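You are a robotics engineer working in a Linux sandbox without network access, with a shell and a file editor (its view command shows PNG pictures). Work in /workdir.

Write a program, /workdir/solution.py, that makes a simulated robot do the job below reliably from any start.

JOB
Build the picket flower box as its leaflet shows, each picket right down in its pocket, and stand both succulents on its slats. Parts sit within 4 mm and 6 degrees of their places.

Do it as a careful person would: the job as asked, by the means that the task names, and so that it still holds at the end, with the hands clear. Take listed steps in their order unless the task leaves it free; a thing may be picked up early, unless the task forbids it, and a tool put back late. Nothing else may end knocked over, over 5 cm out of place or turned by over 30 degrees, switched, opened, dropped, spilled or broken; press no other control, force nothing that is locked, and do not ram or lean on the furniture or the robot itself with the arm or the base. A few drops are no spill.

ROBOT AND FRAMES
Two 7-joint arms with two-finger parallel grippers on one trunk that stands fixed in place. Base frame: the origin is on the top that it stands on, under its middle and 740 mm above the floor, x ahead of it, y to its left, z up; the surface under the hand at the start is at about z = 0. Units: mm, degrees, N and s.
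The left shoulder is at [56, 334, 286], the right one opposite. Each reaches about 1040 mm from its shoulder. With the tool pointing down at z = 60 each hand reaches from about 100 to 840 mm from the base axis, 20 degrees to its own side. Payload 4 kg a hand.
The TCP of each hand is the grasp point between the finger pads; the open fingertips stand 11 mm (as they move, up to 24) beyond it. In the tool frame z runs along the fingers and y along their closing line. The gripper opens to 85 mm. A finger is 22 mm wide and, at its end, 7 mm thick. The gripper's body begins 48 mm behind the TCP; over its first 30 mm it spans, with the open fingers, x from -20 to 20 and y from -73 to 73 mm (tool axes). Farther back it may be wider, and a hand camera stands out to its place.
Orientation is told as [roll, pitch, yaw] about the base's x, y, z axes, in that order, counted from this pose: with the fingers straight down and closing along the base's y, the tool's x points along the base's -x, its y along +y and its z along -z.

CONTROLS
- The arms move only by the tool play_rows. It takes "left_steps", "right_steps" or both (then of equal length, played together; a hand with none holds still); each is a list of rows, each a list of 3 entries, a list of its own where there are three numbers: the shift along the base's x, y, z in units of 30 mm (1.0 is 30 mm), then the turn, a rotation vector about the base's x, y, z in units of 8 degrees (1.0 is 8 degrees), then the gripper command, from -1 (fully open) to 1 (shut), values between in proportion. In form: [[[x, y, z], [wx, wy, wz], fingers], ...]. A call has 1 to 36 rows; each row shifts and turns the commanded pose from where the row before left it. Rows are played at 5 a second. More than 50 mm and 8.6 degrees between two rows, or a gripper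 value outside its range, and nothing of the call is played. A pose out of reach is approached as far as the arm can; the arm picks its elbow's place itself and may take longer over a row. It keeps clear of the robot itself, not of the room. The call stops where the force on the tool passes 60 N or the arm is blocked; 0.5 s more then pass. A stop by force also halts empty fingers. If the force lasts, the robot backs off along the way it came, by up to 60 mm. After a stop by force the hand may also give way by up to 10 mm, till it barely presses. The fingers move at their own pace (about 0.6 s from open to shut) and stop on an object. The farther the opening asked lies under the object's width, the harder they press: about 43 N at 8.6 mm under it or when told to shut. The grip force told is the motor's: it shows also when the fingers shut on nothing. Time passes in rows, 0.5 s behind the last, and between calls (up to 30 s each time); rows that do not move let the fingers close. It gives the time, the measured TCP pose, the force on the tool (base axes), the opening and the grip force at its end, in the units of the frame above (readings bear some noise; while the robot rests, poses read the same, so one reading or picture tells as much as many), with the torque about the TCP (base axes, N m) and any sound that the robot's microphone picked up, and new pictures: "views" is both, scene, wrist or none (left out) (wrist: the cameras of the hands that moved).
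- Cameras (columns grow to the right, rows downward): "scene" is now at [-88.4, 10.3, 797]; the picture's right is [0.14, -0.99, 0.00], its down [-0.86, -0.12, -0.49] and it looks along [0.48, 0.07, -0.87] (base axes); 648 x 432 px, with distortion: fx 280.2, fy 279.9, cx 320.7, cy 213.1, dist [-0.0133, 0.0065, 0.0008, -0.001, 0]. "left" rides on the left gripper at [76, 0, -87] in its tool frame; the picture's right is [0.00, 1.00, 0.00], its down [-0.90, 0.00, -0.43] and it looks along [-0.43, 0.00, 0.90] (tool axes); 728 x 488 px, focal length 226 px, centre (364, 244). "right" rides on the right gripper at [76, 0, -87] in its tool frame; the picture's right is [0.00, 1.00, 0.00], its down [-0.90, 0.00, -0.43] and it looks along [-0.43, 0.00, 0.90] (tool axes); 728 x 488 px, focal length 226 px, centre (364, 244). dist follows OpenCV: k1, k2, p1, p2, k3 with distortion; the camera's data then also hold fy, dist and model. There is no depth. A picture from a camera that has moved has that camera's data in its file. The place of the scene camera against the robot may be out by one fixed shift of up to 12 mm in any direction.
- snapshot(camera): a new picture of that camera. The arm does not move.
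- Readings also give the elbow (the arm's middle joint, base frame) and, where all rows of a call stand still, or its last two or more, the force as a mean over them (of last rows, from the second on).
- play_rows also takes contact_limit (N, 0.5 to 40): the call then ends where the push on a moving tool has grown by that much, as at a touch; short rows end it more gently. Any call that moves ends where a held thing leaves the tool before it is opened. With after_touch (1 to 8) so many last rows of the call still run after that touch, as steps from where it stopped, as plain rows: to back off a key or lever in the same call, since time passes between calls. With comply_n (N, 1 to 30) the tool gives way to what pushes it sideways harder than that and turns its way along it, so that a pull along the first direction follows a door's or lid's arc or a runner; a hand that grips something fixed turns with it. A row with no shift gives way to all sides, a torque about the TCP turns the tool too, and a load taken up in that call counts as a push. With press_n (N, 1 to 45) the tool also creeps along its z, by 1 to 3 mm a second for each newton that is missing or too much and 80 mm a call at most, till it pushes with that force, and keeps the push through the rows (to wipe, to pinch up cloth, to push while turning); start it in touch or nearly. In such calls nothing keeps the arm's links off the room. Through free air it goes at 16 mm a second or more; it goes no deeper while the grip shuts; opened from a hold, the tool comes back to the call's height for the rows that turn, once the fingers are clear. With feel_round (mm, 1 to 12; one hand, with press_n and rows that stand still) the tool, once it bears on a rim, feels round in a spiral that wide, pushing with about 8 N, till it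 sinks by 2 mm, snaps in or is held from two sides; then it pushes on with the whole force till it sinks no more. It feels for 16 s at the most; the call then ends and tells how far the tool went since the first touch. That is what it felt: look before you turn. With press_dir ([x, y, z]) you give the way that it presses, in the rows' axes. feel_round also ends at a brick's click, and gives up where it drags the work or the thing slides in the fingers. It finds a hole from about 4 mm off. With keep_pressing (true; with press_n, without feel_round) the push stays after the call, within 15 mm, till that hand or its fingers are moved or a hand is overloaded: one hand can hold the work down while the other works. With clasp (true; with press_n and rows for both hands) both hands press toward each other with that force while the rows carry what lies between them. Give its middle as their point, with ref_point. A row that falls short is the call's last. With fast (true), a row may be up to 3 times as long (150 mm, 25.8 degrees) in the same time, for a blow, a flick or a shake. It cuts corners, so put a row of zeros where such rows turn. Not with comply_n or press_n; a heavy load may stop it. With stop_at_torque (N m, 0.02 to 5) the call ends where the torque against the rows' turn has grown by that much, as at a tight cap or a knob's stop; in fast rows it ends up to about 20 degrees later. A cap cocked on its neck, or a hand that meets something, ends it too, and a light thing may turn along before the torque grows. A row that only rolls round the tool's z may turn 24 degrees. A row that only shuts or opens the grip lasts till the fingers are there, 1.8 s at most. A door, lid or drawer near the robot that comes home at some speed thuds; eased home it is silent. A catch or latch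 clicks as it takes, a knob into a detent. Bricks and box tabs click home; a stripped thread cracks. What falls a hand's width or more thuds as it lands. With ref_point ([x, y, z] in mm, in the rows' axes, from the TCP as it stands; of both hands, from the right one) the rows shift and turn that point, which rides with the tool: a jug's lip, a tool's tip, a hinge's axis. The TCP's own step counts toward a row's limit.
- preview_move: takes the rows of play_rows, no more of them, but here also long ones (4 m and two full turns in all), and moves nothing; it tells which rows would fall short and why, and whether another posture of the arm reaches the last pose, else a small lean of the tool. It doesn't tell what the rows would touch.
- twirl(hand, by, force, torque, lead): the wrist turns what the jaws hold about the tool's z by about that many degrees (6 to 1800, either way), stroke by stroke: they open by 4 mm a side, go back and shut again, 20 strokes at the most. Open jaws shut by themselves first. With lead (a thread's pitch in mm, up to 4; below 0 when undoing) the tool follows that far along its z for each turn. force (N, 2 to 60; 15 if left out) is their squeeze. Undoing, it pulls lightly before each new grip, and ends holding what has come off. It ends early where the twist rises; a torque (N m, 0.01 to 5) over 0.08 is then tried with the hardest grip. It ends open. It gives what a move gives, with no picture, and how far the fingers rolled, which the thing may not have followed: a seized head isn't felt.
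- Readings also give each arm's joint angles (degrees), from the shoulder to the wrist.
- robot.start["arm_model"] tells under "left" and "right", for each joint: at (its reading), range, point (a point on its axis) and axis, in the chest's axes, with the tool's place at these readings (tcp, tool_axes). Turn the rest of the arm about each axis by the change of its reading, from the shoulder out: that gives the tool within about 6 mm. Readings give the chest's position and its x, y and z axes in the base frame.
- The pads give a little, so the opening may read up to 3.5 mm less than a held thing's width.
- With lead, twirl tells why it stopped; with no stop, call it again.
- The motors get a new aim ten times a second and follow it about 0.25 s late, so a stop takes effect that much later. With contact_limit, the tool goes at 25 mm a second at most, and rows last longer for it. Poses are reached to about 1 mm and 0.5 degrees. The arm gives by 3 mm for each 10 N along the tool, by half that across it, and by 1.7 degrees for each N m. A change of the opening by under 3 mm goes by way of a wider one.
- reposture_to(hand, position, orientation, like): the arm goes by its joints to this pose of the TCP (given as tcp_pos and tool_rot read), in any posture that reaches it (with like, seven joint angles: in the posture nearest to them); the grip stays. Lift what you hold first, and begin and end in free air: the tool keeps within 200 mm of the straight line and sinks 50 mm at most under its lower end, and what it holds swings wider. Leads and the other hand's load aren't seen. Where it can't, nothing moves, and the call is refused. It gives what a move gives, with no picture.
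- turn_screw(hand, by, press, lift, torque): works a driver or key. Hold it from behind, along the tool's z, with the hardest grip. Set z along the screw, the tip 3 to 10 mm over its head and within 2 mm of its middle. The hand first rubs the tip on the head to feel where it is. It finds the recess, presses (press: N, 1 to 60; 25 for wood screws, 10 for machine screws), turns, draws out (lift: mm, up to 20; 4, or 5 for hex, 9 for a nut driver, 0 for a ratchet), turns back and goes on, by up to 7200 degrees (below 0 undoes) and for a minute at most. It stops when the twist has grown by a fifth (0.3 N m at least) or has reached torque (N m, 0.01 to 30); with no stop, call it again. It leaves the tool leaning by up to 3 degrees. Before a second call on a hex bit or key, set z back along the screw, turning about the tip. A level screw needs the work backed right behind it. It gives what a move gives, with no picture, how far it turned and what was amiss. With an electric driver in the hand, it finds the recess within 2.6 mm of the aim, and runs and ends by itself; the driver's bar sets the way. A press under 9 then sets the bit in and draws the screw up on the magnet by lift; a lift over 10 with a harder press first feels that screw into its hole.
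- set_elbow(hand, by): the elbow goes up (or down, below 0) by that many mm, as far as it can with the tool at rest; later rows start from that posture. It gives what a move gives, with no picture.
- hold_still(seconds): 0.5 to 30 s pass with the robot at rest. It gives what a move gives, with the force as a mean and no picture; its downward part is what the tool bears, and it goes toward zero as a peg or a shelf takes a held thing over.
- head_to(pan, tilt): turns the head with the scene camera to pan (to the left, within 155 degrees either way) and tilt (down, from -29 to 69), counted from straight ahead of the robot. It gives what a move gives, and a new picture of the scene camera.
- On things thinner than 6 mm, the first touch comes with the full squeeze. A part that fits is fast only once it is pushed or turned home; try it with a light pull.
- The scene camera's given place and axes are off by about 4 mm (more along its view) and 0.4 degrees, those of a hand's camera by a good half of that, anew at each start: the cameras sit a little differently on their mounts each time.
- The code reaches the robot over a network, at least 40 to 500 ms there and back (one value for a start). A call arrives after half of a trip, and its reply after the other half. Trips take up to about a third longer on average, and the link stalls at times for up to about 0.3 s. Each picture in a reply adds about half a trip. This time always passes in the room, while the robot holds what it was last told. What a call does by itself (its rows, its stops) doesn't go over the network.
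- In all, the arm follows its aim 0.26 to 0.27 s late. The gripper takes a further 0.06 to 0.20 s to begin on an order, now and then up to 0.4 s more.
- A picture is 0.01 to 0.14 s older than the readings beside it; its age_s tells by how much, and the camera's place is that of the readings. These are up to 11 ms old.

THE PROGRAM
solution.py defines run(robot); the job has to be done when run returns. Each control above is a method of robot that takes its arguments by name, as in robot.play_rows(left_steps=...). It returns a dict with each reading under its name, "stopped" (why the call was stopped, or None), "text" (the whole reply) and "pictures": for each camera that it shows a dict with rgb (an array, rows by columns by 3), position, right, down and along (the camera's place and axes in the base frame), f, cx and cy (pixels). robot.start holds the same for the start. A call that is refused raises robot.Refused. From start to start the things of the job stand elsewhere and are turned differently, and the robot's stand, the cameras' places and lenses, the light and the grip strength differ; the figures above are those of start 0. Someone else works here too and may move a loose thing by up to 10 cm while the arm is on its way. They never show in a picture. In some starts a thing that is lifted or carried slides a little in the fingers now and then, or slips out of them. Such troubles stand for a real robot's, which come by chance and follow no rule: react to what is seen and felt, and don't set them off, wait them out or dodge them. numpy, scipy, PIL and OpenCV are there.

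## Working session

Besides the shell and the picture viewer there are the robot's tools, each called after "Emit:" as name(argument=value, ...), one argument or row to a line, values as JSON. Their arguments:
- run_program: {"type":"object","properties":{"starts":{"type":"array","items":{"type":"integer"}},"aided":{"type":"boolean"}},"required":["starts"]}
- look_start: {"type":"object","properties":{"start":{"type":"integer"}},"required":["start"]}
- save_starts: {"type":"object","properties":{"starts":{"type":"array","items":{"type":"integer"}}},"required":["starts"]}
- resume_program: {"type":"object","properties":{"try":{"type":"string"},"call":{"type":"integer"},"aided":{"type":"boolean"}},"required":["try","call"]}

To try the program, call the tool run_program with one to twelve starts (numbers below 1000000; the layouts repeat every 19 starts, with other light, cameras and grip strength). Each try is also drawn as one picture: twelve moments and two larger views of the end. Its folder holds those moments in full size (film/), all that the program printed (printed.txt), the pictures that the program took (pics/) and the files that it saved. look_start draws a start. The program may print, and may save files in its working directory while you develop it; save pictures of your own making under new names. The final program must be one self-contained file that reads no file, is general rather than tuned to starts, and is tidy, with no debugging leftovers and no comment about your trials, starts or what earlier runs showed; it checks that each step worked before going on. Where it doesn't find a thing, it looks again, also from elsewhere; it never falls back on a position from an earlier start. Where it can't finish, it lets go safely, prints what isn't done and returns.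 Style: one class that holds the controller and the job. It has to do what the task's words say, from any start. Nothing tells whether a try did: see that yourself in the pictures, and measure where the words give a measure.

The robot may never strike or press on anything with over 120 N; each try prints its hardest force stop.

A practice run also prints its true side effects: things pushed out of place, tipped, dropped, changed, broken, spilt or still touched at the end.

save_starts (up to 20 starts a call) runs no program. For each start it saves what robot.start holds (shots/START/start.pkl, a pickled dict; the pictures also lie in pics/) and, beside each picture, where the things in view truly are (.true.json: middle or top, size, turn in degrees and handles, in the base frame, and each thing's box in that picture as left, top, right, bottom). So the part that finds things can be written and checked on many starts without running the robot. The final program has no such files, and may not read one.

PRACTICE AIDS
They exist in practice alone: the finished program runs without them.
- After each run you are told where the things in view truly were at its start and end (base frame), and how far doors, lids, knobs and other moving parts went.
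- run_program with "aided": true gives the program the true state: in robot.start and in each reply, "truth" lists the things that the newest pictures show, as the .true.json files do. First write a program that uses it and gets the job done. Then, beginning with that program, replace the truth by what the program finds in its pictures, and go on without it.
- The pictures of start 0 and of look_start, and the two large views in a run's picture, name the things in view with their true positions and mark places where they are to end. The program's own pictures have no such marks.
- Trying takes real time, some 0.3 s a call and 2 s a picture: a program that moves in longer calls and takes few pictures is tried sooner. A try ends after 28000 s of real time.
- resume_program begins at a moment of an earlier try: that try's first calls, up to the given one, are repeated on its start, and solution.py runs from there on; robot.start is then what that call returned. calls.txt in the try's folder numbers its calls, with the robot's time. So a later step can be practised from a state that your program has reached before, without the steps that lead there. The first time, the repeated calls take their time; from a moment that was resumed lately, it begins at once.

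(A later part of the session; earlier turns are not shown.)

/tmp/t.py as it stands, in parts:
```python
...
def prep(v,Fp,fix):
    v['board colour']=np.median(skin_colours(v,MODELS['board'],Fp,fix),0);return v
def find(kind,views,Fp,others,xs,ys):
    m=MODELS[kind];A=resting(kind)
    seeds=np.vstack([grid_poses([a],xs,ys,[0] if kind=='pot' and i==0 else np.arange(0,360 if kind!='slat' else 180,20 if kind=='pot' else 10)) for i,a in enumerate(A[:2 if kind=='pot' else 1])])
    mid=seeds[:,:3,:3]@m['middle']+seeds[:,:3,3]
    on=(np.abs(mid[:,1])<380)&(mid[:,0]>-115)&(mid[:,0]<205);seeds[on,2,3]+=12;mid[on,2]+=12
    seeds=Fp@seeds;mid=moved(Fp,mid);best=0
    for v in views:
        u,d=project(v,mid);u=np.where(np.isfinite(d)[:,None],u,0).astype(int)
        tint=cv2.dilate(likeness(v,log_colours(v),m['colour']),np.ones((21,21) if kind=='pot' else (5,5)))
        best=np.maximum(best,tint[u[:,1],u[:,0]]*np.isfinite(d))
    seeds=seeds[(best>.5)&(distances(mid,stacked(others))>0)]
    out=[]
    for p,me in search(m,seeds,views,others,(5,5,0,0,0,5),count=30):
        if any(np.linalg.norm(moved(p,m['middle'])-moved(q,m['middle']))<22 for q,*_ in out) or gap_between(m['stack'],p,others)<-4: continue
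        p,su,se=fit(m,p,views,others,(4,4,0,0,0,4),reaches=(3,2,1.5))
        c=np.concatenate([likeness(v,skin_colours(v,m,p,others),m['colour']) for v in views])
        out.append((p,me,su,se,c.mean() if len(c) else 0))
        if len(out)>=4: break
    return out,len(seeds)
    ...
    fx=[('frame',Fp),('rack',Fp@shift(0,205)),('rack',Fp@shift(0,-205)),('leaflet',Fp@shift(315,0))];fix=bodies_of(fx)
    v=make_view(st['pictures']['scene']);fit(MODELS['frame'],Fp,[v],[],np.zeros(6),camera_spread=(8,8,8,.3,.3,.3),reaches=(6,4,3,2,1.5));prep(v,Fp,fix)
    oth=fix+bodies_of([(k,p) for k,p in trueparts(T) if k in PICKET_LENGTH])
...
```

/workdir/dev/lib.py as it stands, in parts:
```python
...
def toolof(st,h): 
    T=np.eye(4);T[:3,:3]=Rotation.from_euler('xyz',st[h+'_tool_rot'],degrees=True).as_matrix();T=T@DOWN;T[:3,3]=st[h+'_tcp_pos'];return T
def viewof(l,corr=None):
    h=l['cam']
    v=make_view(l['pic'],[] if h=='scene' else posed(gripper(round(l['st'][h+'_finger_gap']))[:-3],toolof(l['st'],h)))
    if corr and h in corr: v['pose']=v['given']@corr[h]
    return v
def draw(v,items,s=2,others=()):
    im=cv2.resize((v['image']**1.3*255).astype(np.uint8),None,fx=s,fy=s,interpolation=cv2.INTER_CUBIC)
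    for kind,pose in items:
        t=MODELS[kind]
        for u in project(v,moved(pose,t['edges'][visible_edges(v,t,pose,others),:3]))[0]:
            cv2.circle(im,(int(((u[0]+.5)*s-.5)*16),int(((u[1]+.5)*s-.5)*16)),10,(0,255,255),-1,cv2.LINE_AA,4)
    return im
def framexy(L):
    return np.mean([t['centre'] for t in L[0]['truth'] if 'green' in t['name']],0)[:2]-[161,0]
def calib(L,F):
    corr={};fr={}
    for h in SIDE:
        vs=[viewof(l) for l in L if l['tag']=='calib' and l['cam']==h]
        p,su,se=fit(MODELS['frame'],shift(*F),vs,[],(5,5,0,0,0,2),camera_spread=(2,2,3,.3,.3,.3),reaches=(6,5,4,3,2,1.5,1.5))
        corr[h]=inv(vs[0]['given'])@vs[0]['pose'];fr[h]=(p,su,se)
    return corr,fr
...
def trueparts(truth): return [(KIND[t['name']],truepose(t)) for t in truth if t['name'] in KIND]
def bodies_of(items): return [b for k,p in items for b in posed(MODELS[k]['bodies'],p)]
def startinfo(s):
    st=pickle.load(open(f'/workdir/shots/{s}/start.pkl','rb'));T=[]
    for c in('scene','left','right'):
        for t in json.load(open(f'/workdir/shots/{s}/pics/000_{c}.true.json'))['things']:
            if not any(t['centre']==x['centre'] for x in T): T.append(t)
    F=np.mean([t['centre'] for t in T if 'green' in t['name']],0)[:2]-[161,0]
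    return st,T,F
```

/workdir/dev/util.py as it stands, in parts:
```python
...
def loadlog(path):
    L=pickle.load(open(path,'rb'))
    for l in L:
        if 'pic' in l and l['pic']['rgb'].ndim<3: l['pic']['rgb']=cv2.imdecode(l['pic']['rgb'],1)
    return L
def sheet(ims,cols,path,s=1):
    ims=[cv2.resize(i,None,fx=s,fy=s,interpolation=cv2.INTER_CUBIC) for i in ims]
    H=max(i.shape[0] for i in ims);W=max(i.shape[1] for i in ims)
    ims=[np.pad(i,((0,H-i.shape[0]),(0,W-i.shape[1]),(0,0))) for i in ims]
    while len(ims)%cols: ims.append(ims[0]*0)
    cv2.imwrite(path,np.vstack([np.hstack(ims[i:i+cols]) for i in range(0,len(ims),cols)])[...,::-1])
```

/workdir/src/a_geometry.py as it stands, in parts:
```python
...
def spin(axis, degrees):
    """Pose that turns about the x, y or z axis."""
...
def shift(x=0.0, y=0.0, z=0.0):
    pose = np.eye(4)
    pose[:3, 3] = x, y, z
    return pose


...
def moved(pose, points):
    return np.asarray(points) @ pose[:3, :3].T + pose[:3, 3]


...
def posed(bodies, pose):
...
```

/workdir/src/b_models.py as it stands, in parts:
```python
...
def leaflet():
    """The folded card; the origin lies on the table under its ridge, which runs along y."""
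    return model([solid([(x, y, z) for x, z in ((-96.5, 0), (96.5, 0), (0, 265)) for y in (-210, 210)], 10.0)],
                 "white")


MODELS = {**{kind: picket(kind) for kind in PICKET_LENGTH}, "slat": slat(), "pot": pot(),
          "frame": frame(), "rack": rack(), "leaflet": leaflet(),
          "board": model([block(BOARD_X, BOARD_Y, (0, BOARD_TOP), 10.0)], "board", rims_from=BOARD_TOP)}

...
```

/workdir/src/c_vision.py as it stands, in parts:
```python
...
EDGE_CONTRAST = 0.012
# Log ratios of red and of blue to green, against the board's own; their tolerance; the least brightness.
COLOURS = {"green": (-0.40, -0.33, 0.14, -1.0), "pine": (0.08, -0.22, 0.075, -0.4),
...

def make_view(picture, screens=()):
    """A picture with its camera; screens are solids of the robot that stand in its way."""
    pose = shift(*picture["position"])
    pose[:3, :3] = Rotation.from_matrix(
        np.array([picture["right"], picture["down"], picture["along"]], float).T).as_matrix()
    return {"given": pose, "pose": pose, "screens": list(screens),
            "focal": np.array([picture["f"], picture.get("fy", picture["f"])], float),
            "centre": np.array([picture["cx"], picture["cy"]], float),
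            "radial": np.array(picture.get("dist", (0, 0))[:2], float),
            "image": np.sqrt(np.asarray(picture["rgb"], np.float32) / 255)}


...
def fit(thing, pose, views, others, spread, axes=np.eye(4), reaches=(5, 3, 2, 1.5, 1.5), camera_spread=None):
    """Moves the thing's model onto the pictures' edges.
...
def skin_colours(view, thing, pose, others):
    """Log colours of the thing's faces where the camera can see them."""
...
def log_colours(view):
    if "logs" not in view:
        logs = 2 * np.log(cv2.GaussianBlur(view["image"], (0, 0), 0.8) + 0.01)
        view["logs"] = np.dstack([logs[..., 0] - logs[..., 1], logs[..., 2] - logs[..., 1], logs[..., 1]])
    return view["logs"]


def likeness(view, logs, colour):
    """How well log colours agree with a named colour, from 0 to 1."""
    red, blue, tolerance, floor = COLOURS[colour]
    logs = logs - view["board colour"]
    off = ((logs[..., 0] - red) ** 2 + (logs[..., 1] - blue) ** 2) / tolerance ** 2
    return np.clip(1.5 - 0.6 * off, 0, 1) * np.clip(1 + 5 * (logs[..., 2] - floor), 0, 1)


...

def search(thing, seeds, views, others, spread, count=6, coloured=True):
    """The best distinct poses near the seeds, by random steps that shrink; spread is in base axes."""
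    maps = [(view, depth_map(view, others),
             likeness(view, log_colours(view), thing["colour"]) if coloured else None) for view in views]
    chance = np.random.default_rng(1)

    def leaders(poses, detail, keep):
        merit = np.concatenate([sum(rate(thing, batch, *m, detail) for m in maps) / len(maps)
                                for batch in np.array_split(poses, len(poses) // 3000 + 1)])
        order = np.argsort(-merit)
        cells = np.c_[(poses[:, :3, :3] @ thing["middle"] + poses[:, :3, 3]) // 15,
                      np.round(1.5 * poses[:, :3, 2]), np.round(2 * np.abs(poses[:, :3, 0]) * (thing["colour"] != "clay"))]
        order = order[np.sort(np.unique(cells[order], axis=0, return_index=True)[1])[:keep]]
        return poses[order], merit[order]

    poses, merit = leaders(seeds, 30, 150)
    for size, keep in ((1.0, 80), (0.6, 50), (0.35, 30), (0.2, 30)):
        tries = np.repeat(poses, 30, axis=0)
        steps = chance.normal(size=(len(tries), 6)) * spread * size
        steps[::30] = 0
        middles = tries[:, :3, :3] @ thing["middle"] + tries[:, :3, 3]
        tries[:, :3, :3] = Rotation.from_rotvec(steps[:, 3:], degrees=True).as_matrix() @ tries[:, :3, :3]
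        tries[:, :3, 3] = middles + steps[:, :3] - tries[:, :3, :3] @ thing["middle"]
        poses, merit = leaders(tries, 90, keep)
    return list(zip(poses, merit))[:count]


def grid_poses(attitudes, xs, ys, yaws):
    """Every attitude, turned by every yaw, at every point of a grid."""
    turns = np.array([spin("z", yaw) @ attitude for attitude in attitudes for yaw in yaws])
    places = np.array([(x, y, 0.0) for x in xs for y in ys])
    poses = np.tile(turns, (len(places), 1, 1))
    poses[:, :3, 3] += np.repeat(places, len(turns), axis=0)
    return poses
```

```bash
cd /workdir; cat > /tmp/t2.py <<'E'
import sys; sys.path[:0]=['dev']
from lib import *
acc={}
def add(v,P,F,cam):
    Fp=shift(*F);fix=[('frame',Fp),('rack',Fp@shift(0,205)),('rack',Fp@shift(0,-205))]
    b=skin_colours(v,MODELS['board'],Fp,bodies_of(P+fix))
    f=skin_colours(v,MODELS['frame'],Fp,bodies_of(P+fix[1:])+posed(MODELS['frame']['bodies'],Fp@shift(0,0,-1.5))*0)
    if len(b)<30 or len(f)<200: return
    b=np.median(b,0);f=np.median(f,0)-b
    acc.setdefault((cam,'frame'),[]).append(f);acc.setdefault((cam,'board'),[]).append(b)
    gain=(f[0]-f[1])/.34
    for i,(k,p) in enumerate(P):
        c=skin_colours(v,MODELS[k],p,bodies_of(P[:i]+P[i+1:]+fix))
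        if len(c)>15: acc.setdefault((cam,k),[]).append((np.median(c,0)-b)/gain)
for s in range(19):
    st,P0,F=startinfo(s);P=trueparts([t for t in P0 if t['tilt']<5])
    for c in('left','right','scene'):
        v=viewof(dict(cam=c,pic=st['pictures'][c],st=st))
        if c=='scene':
            p=search(MODELS['board'],grid_poses([np.eye(4)],np.arange(180,460,10),np.arange(-260,261,10),np.arange(-24,25,4)),[v],[],(5,5,0,0,0,2),coloured=False)[0][0]
            p=fit(MODELS['frame'],p,[v],[],(8,8,8,0,0,2),reaches=(3,2,1.5,1.5))[0];v['pose']=shift(*F)@inv(p)@v['pose']
        add(v,P,F,c[0]=='s')
for s in (0,1,3,5):
    L=loadlog(f'runs/005_start{s}/log.pkl');F=framexy(L)
    for l in L[1:-1:4]: add(viewof(l),trueparts(l['truth']),F,False)
for k,a in sorted(acc.items()): print(k,len(a),*np.percentile(a,[2,50,98],axis=0).T)
E
python /tmp/t2.py
```

```text
(False, 'board') 90 [0.02 0.08 0.15] [-0.12 -0.06  0.02] [-1.71 -1.27 -0.95]
(False, 'frame') 90 [0.08 0.11 0.15] [-0.28 -0.23 -0.21] [-0.1   0.42  0.65]
(False, 'green') 134 [-0.46 -0.39 -0.12] [-0.41 -0.33 -0.26] [-0.47  0.17  0.76]
(False, 'pine') 260 [0.06 0.09 0.12] [-0.28 -0.23 -0.19] [-0.05  0.52  1.1 ]
(False, 'pot') 68 [0.3  0.43 0.51] [-0.3  -0.25 -0.18] [-0.44 -0.06  0.62]
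(False, 'slat') 150 [0.03 0.05 0.09] [-0.24 -0.17 -0.13] [0.03 0.72 1.06]
(False, 'white') 239 [-0.06 -0.02  0.02] [-0.1  -0.06 -0.01] [0.21 0.77 1.13]
(True, 'board') 19 [-0.    0.13  0.22] [-0.28 -0.17 -0.06] [-2.   -1.63 -1.13]
(True, 'frame') 19 [0.06 0.08 0.13] [-0.19 -0.13 -0.11] [0.11 0.45 0.57]
(True, 'green') 38 [-0.8  -0.6  -0.36] [-0.5  -0.35 -0.27] [-0.6   0.29  1.71]
(True, 'pine') 76 [0.05 0.1  0.15] [-0.29 -0.22 -0.18] [-0.28  0.77  2.24]
(True, 'pot') 32 [0.28 0.58 0.75] [-0.27 -0.18 -0.05] [-0.81  0.3   1.47]
(True, 'slat') 38 [-0.    0.03  0.07] [-0.23 -0.11 -0.06] [-0.94  0.42  1.31]
(True, 'white') 76 [-0.18 -0.08  0.  ] [-0.03  0.07  0.18] [0.15 1.26 2.68]
```

```bash
cd /workdir; python - <<'E'
s=open('src/c_vision.py').read()
i=s.index('# Log ratios');j=s.index('def make_view')
s=s[:i]+'''# Log ratios of red and of blue to green, against the frame's wood; their tolerance; the least brightness.
COLOURS = {"green": (-0.48, -0.10, 0.15, -1.5), "pine": (-0.02, 0.0, 0.065, -0.7),
           "slat": (-0.06, 0.055, 0.06, -0.6), "white": (-0.13, 0.17, 0.06, -0.15),
           "clay": (0.31, 0.0, 0.15, -1.5)}


'''+s[j:]
s=s.replace('view["board colour"]','view["wood"]')
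open('src/c_vision.py','w').write(s)
s=open('src/b_models.py').read()
s=s.replace('"board", rims_from','None, rims_from').replace('''for y in (-210, 210)], 10.0)],
                 "white")''','''for y in (-210, 210)], 10.0)],
                 None)''')
open('src/b_models.py','w').write(s)
s=open('src/c_vision.py').read()
s=s.replace("spread, count=6, coloured=True):","spread):").replace('''likeness(view, log_colours(view), thing["colour"]) if coloured else None)''','''thing["colour"] and likeness(view, log_colours(view), thing["colour"]))''').replace("return list(zip(poses, merit))[:count]","return list(zip(poses, merit))")
open('src/c_vision.py','w').write(s)
s=open('/tmp/t.py').read()
s=s.replace("v['board colour']=np.median(skin_colours(v,MODELS['board'],Fp,fix),0)","v['wood']=np.median(skin_colours(v,MODELS['frame'],Fp,[]),0)").replace(",count=30","")
s=s.replace("fit(MODELS['frame'],Fp,[v],[],np.zeros(6),camera_spread=(8,8,8,.3,.3,.3),reaches=(6,4,3,2,1.5));","p=search(MODELS['board'],grid_poses([np.eye(4)],np.arange(180,460,10),np.arange(-260,261,10),np.arange(-24,25,4)),[v],[],(5,5,0,0,0,2))[0][0];p=fit(MODELS['frame'],p,[v],[],(8,8,8,0,0,2),reaches=(3,2,1.5,1.5))[0];v['pose']=shift(*F)@inv(p)@v['pose'];")
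open('/tmp/t.py','w').write(s)
E
python /tmp/t.py 2>&1 | sed 's/np.float64//g'
```

```text
0 slat [13 m0.90 s0.72 v1.00 c0.85] [49 m0.85 s0.55 v1.00 c0.97] [4 m0.74 s0.84 v0.85 c0.70] [10 m0.70 s0.74 v1.00 c0.73] n22158 1.6
0 pot  [1 m0.89 s0.88 v0.66 c1.00] [1 m0.81 s0.80 v0.68 c0.98] n8485 2.8
1 slat [1 m1.06 s0.81 v1.00 c0.97] [1 m1.05 s0.97 v1.00 c0.93] [37 m0.84 s0.61 v1.00 c0.97] [33 m0.83 s0.75 v1.00 c1.00] n18882 1.5
1 pot  [3 m0.80 s0.90 v0.69 c0.98] [32 m0.33 s0.43 v0.67 c0.66] n8516 2.8
2 slat [8 m0.86 s0.91 v0.97 c0.58] [34 m0.76 s0.80 v0.97 c0.56] [6 m0.73 s0.73 v1.00 c0.53] [32 m0.63 s0.49 v1.00 c0.72] n20556 1.6
2 pot  [3 m0.69 s0.90 v0.66 c0.96] [5 m0.66 s0.86 v0.69 c0.95] [36 m0.32 s0.55 v0.58 c0.81] n8443 3.2
3 slat [1 m0.96 s0.75 v1.00 c0.56] [1 m0.96 s0.73 v1.00 c0.60] [25 m0.78 s0.62 v1.00 c0.66] [39 m0.77 s0.54 v1.00 c0.63] n19008 1.6
3 pot  [2 m0.85 s0.88 v0.66 c0.96] [3 m0.80 s0.93 v0.68 c0.98] n7091 2.8
4 slat [0 m1.00 s0.79 v1.00 c0.80] [4 m0.97 s0.81 v1.00 c0.74] [32 m0.81 s0.65 v1.00 c0.85] [26 m0.79 s0.69 v1.00 c0.77] n20520 1.6
4 pot  [3 m0.84 s0.93 v0.68 c0.96] [4 m0.72 s0.95 v0.70 c0.92] n7837 2.9
5 slat [3 m1.01 s0.77 v1.00 c0.83] [5 m0.99 s0.77 v1.00 c0.80] [28 m0.83 s0.64 v1.00 c0.94] [28 m0.79 s0.69 v1.00 c0.77] n19314 1.5
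5 pot  [1 m0.70 s0.85 v0.67 c0.88] [2 m0.49 s0.93 v0.52 c0.92] n7242 3.1
6 slat [5 m0.99 s0.72 v1.00 c0.69] [4 m0.95 s0.69 v0.98 c0.54] [40 m0.82 s0.54 v1.00 c0.73] [33 m0.73 s0.54 v0.97 c0.58] n18198 1.6
6 pot  [2 m0.73 s0.82 v0.66 c0.94] [2 m0.67 s0.90 v0.69 c0.96] [41 m0.10 s0.53 v0.62 c0.74] n8278 3.0
7 slat [5 m1.04 s0.84 v1.00 c0.91] [1 m1.02 s0.83 v1.00 c0.94] [30 m0.86 s0.76 v1.00 c0.95] [29 m0.85 s0.68 v1.00 c0.94] n22050 1.7
7 pot  [1 m0.61 s0.86 v0.67 c0.91] [5 m0.57 s0.72 v0.69 c0.95] [23 m0.56 s0.77 v0.66 c0.98] n10078 3.4
8 slat [2 m0.93 s0.72 v1.00 c0.64] [1 m0.86 s0.71 v0.98 c0.53] [25 m0.75 s0.59 v1.00 c0.66] [36 m0.70 s0.56 v0.98 c0.65] n19170 1.3
8 pot  [2 m0.99 s0.94 v0.68 c1.00] [1 m0.86 s0.87 v0.66 c0.99] [33 m0.13 s0.55 v0.67 c0.60] n7842 2.8
9 slat [12 m1.02 s0.88 v1.00 c0.91] [12 m0.90 s0.79 v1.00 c0.87] [37 m0.77 s0.53 v1.00 c0.91] [43 m0.75 s0.72 v1.00 c0.94] n17964 1.5
9 pot  [12 m0.81 s0.53 v0.69 c0.94] [7 m0.70 s0.77 v0.69 c0.93] n8458 2.9
10 slat [1 m0.98 s0.82 v1.00 c0.74] [2 m0.91 s0.88 v1.00 c0.58] [29 m0.83 s0.67 v1.00 c0.77] [32 m0.79 s0.71 v1.00 c0.63] n21780 1.5
10 pot  [3 m0.84 s1.00 v0.68 c0.92] [3 m0.82 s0.91 v0.68 c0.98] n14375 3.2
11 slat [1 m0.98 s0.72 v1.00 c0.56] [1 m0.88 s0.71 v0.93 c0.60] [22 m0.84 s0.60 v1.00 c0.67] [52 m0.68 s0.46 v1.00 c0.80] n17514 1.2
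11 pot  [2 m0.83 s0.79 v0.66 c0.93] [4 m0.74 s0.91 v0.69 c0.89] [14 m0.45 s0.64 v0.68 c0.88] n6414 2.5
12 slat [6 m0.98 s0.74 v1.00 c0.73] [3 m0.94 s0.66 v1.00 c0.74] [33 m0.79 s0.64 v1.00 c0.77] [50 m0.75 s0.63 v1.00 c0.68] n19548 1.6
12 pot  [2 m0.70 s0.89 v0.62 c0.93] n4833 2.9
13 slat [5 m0.93 s0.76 v0.97 c0.59] [1 m0.84 s0.77 v1.00 c0.50] [33 m0.77 s0.61 v0.97 c0.63] [19 m0.71 s0.58 v1.00 c0.82] n22068 1.5
13 pot  [3 m0.87 s0.93 v0.69 c0.97] [2 m0.78 s0.91 v0.67 c0.98] [16 m0.25 s0.58 v0.66 c0.71] [34 m0.24 s0.57 v0.69 c0.64] n9146 2.8
14 slat [2 m0.82 s0.70 v1.00 c0.42] [3 m0.74 s0.74 v1.00 c0.54] [26 m0.68 s0.61 v1.00 c0.52] [30 m0.64 s0.62 v1.00 c0.62] n18090 1.3
14 pot  [1 m0.82 s0.96 v0.68 c0.94] [2 m0.74 s0.95 v0.65 c0.96] [28 m0.53 s0.66 v0.76 c0.74] n7595 2.8
15 slat [4 m0.87 s0.71 v1.00 c0.54] [3 m0.82 s0.82 v1.00 c0.74] [35 m0.73 s0.59 v1.00 c0.63] [47 m0.68 s0.62 v1.00 c0.70] n20142 1.3
15 pot  [1 m0.32 s0.92 v0.44 c0.95] [5 m0.31 s0.50 v0.68 c0.53] n6432 2.8
16 slat [4 m0.99 s0.76 v1.00 c0.79] [5 m0.91 s0.68 v0.92 c0.79] [31 m0.83 s0.46 v1.00 c0.94] [52 m0.76 s0.60 v1.00 c0.68] n20646 1.5
16 pot  [1 m0.76 s0.87 v0.65 c0.97] [25 m0.59 s0.60 v0.67 c0.95] [1 m0.50 s0.91 v0.91 c0.90] n8253 2.9
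17 slat [1 m1.00 s0.76 v1.00 c0.78] [36 m0.80 s0.59 v1.00 c0.86] [49 m0.77 s0.62 v1.00 c0.83] [3 m0.75 s0.85 v0.75 c0.69] n20862 1.5
17 pot  [1 m0.92 s0.90 v0.68 c0.99] [2 m0.78 s0.88 v0.67 c0.90] [30 m0.17 s0.57 v0.68 c0.61] n7896 2.9
18 slat [2 m0.94 s0.70 v1.00 c0.49] [3 m0.83 s0.69 v1.00 c0.53] [29 m0.71 s0.55 v1.00 c0.57] [33 m0.69 s0.58 v1.00 c0.56] n17874 1.4
18 pot  [2 m0.83 s0.97 v0.68 c0.98] [19 m0.47 s0.50 v0.66 c0.91] [4 m0.35 s0.63 v0.63 c0.86] n6691 2.9
```

```bash
cd /workdir; cat > /tmp/t.py <<'E'
import sys; sys.path[:0]=['dev']
from lib import *
ims=[]
for s in (0,1,3,5):
    L=loadlog(f'runs/005_start{s}/log.pkl');F=framexy(L);corr,fr=calib(L,F)
    for n,l in enumerate(L):
        if l['tag']!='hover': continue
        h=l['cam'];T=toolof(l['st'],h);v=viewof(l,corr)
        if l['st'][h+'_finger_gap']<9: continue
        k,p=min(trueparts(l['truth']),key=lambda kp:np.linalg.norm(moved(kp[1],[0,0,PICKET_LENGTH.get(kp[0],0)-18])-T[:3,3]))
        Ln=PICKET_LENGTH[k];g=shift(0,0,Ln-18)@spin('x',180)
        q,su,se=fit(MODELS[k],T@g,[v],[],(3,.2,3,.1,3,.1),T,reaches=(3,2,1.5))
        d=inv(T)@q;print(s,k,'foot',(d[:3,3]-g[:3,3]),'tcp',(inv(d)[:3,3]-inv(g)[:3,3]),'true dz',round(T[2,3]-p[2,3]-Ln+18,1),round(su,2),round(se,2))
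        if s==1 or (s==5 and len(ims)<14): ims.append(draw(v,[(k,T@g)],3)[3*150:3*400,3*330:3*398])
sheet(ims,7,'/tmp/a.png')
E
python /tmp/t.py 2>&1 | sed 's/np.float64//g' | head -24
```

```text
0 green foot [-1.08 -0.29 -0.05] tcp [ 0.73 -0.46 -0.05] true dz 0.2 0.94 0.82
0 green foot [-0.61 -0.31  0.04] tcp [ 0.53 -0.68  0.04] true dz -0.6 0.8 0.93
0 pine foot [ 0.76 -0.17 -2.42] tcp [-1.88 -0.25 -2.43] true dz -0.2 0.71 0.97
0 pine foot [-0.01 -0.25  1.02] tcp [ 1.7  -0.43  1.01] true dz -0.4 0.73 0.91
0 pine foot [-0.31 -0.01 -1.48] tcp [-1.01  0.06 -1.49] true dz 0.5 0.74 0.83
0 pine foot [-0.35 -0.22  0.64] tcp [ 1.24 -0.35  0.63] true dz -0.5 0.93 0.79
0 white foot [-0.8   0.46 -0.55] tcp [-0.41  0.66 -0.55] true dz -0.3 0.58 0.9
0 white foot [ 1.16 -0.25 -0.61] tcp [-0.62 -0.35 -0.61] true dz -0.2 0.78 0.95
0 white foot [ 0.76 -0.39  0.39] tcp [-0.44 -0.56  0.39] true dz 0.4 0.8 0.91
1 green foot [1.42 0.02 1.58] tcp [1.38 0.17 1.58] true dz 0.7 0.88 0.91
1 green foot [-1.07  0.28  0.85] tcp [0.95 0.68 0.85] true dz -0.3 0.94 0.94
1 pine foot [-0.68  0.03  1.68] tcp [2.24 0.09 1.66] true dz 0.2 0.88 0.9
1 pine foot [ 0.31  0.36 -0.68] tcp [-0.37  0.62 -0.69] true dz -0.6 0.94 0.93
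1 pine foot [ 1.83  0.12 -0.77] tcp [-1.04  0.22 -0.76] true dz -0.8 0.77 0.96
1 pine foot [1.25 0.14 1.68] tcp [1.11 0.21 1.68] true dz 5.6 0.8 0.9
1 white foot [-0.6  -0.38  0.03] tcp [ 1.31 -0.56  0.02] true dz 0.6 0.95 0.91
1 white foot [-0.05 -0.31 -0.63] tcp [ 0.46 -0.44 -0.63] true dz 0.2 0.9 0.93
1 white foot [-0.88  0.33 -0.2 ] tcp [ 1.06  0.53 -0.2 ] true dz -0.3 0.87 0.93
3 green foot [-0.39 -0.35 -0.14] tcp [ 0.94 -0.6  -0.14] true dz -0.4 0.94 0.96
3 green foot [ 1.01 -0.1  -0.51] tcp [ 0.08 -0.13 -0.51] true dz 0.4 0.81 0.95
3 pine foot [ 0.37 -0.1  -0.17] tcp [ 1.01 -0.18 -0.17] true dz -0.7 0.95 0.94
3 pine foot [0.66 0.1  1.08] tcp [0.68 0.13 1.08] true dz 0.0 0.94 0.93
3 pine foot [ 0.86 -0.37  0.09] tcp [ 0.35 -0.61  0.09] true dz -0.5 0.84 0.92
3 pine foot [-0.78 -0.06 -3.85] tcp [-3.47 -0.11 -3.9 ] true dz -18.9 0.65 0.89
```

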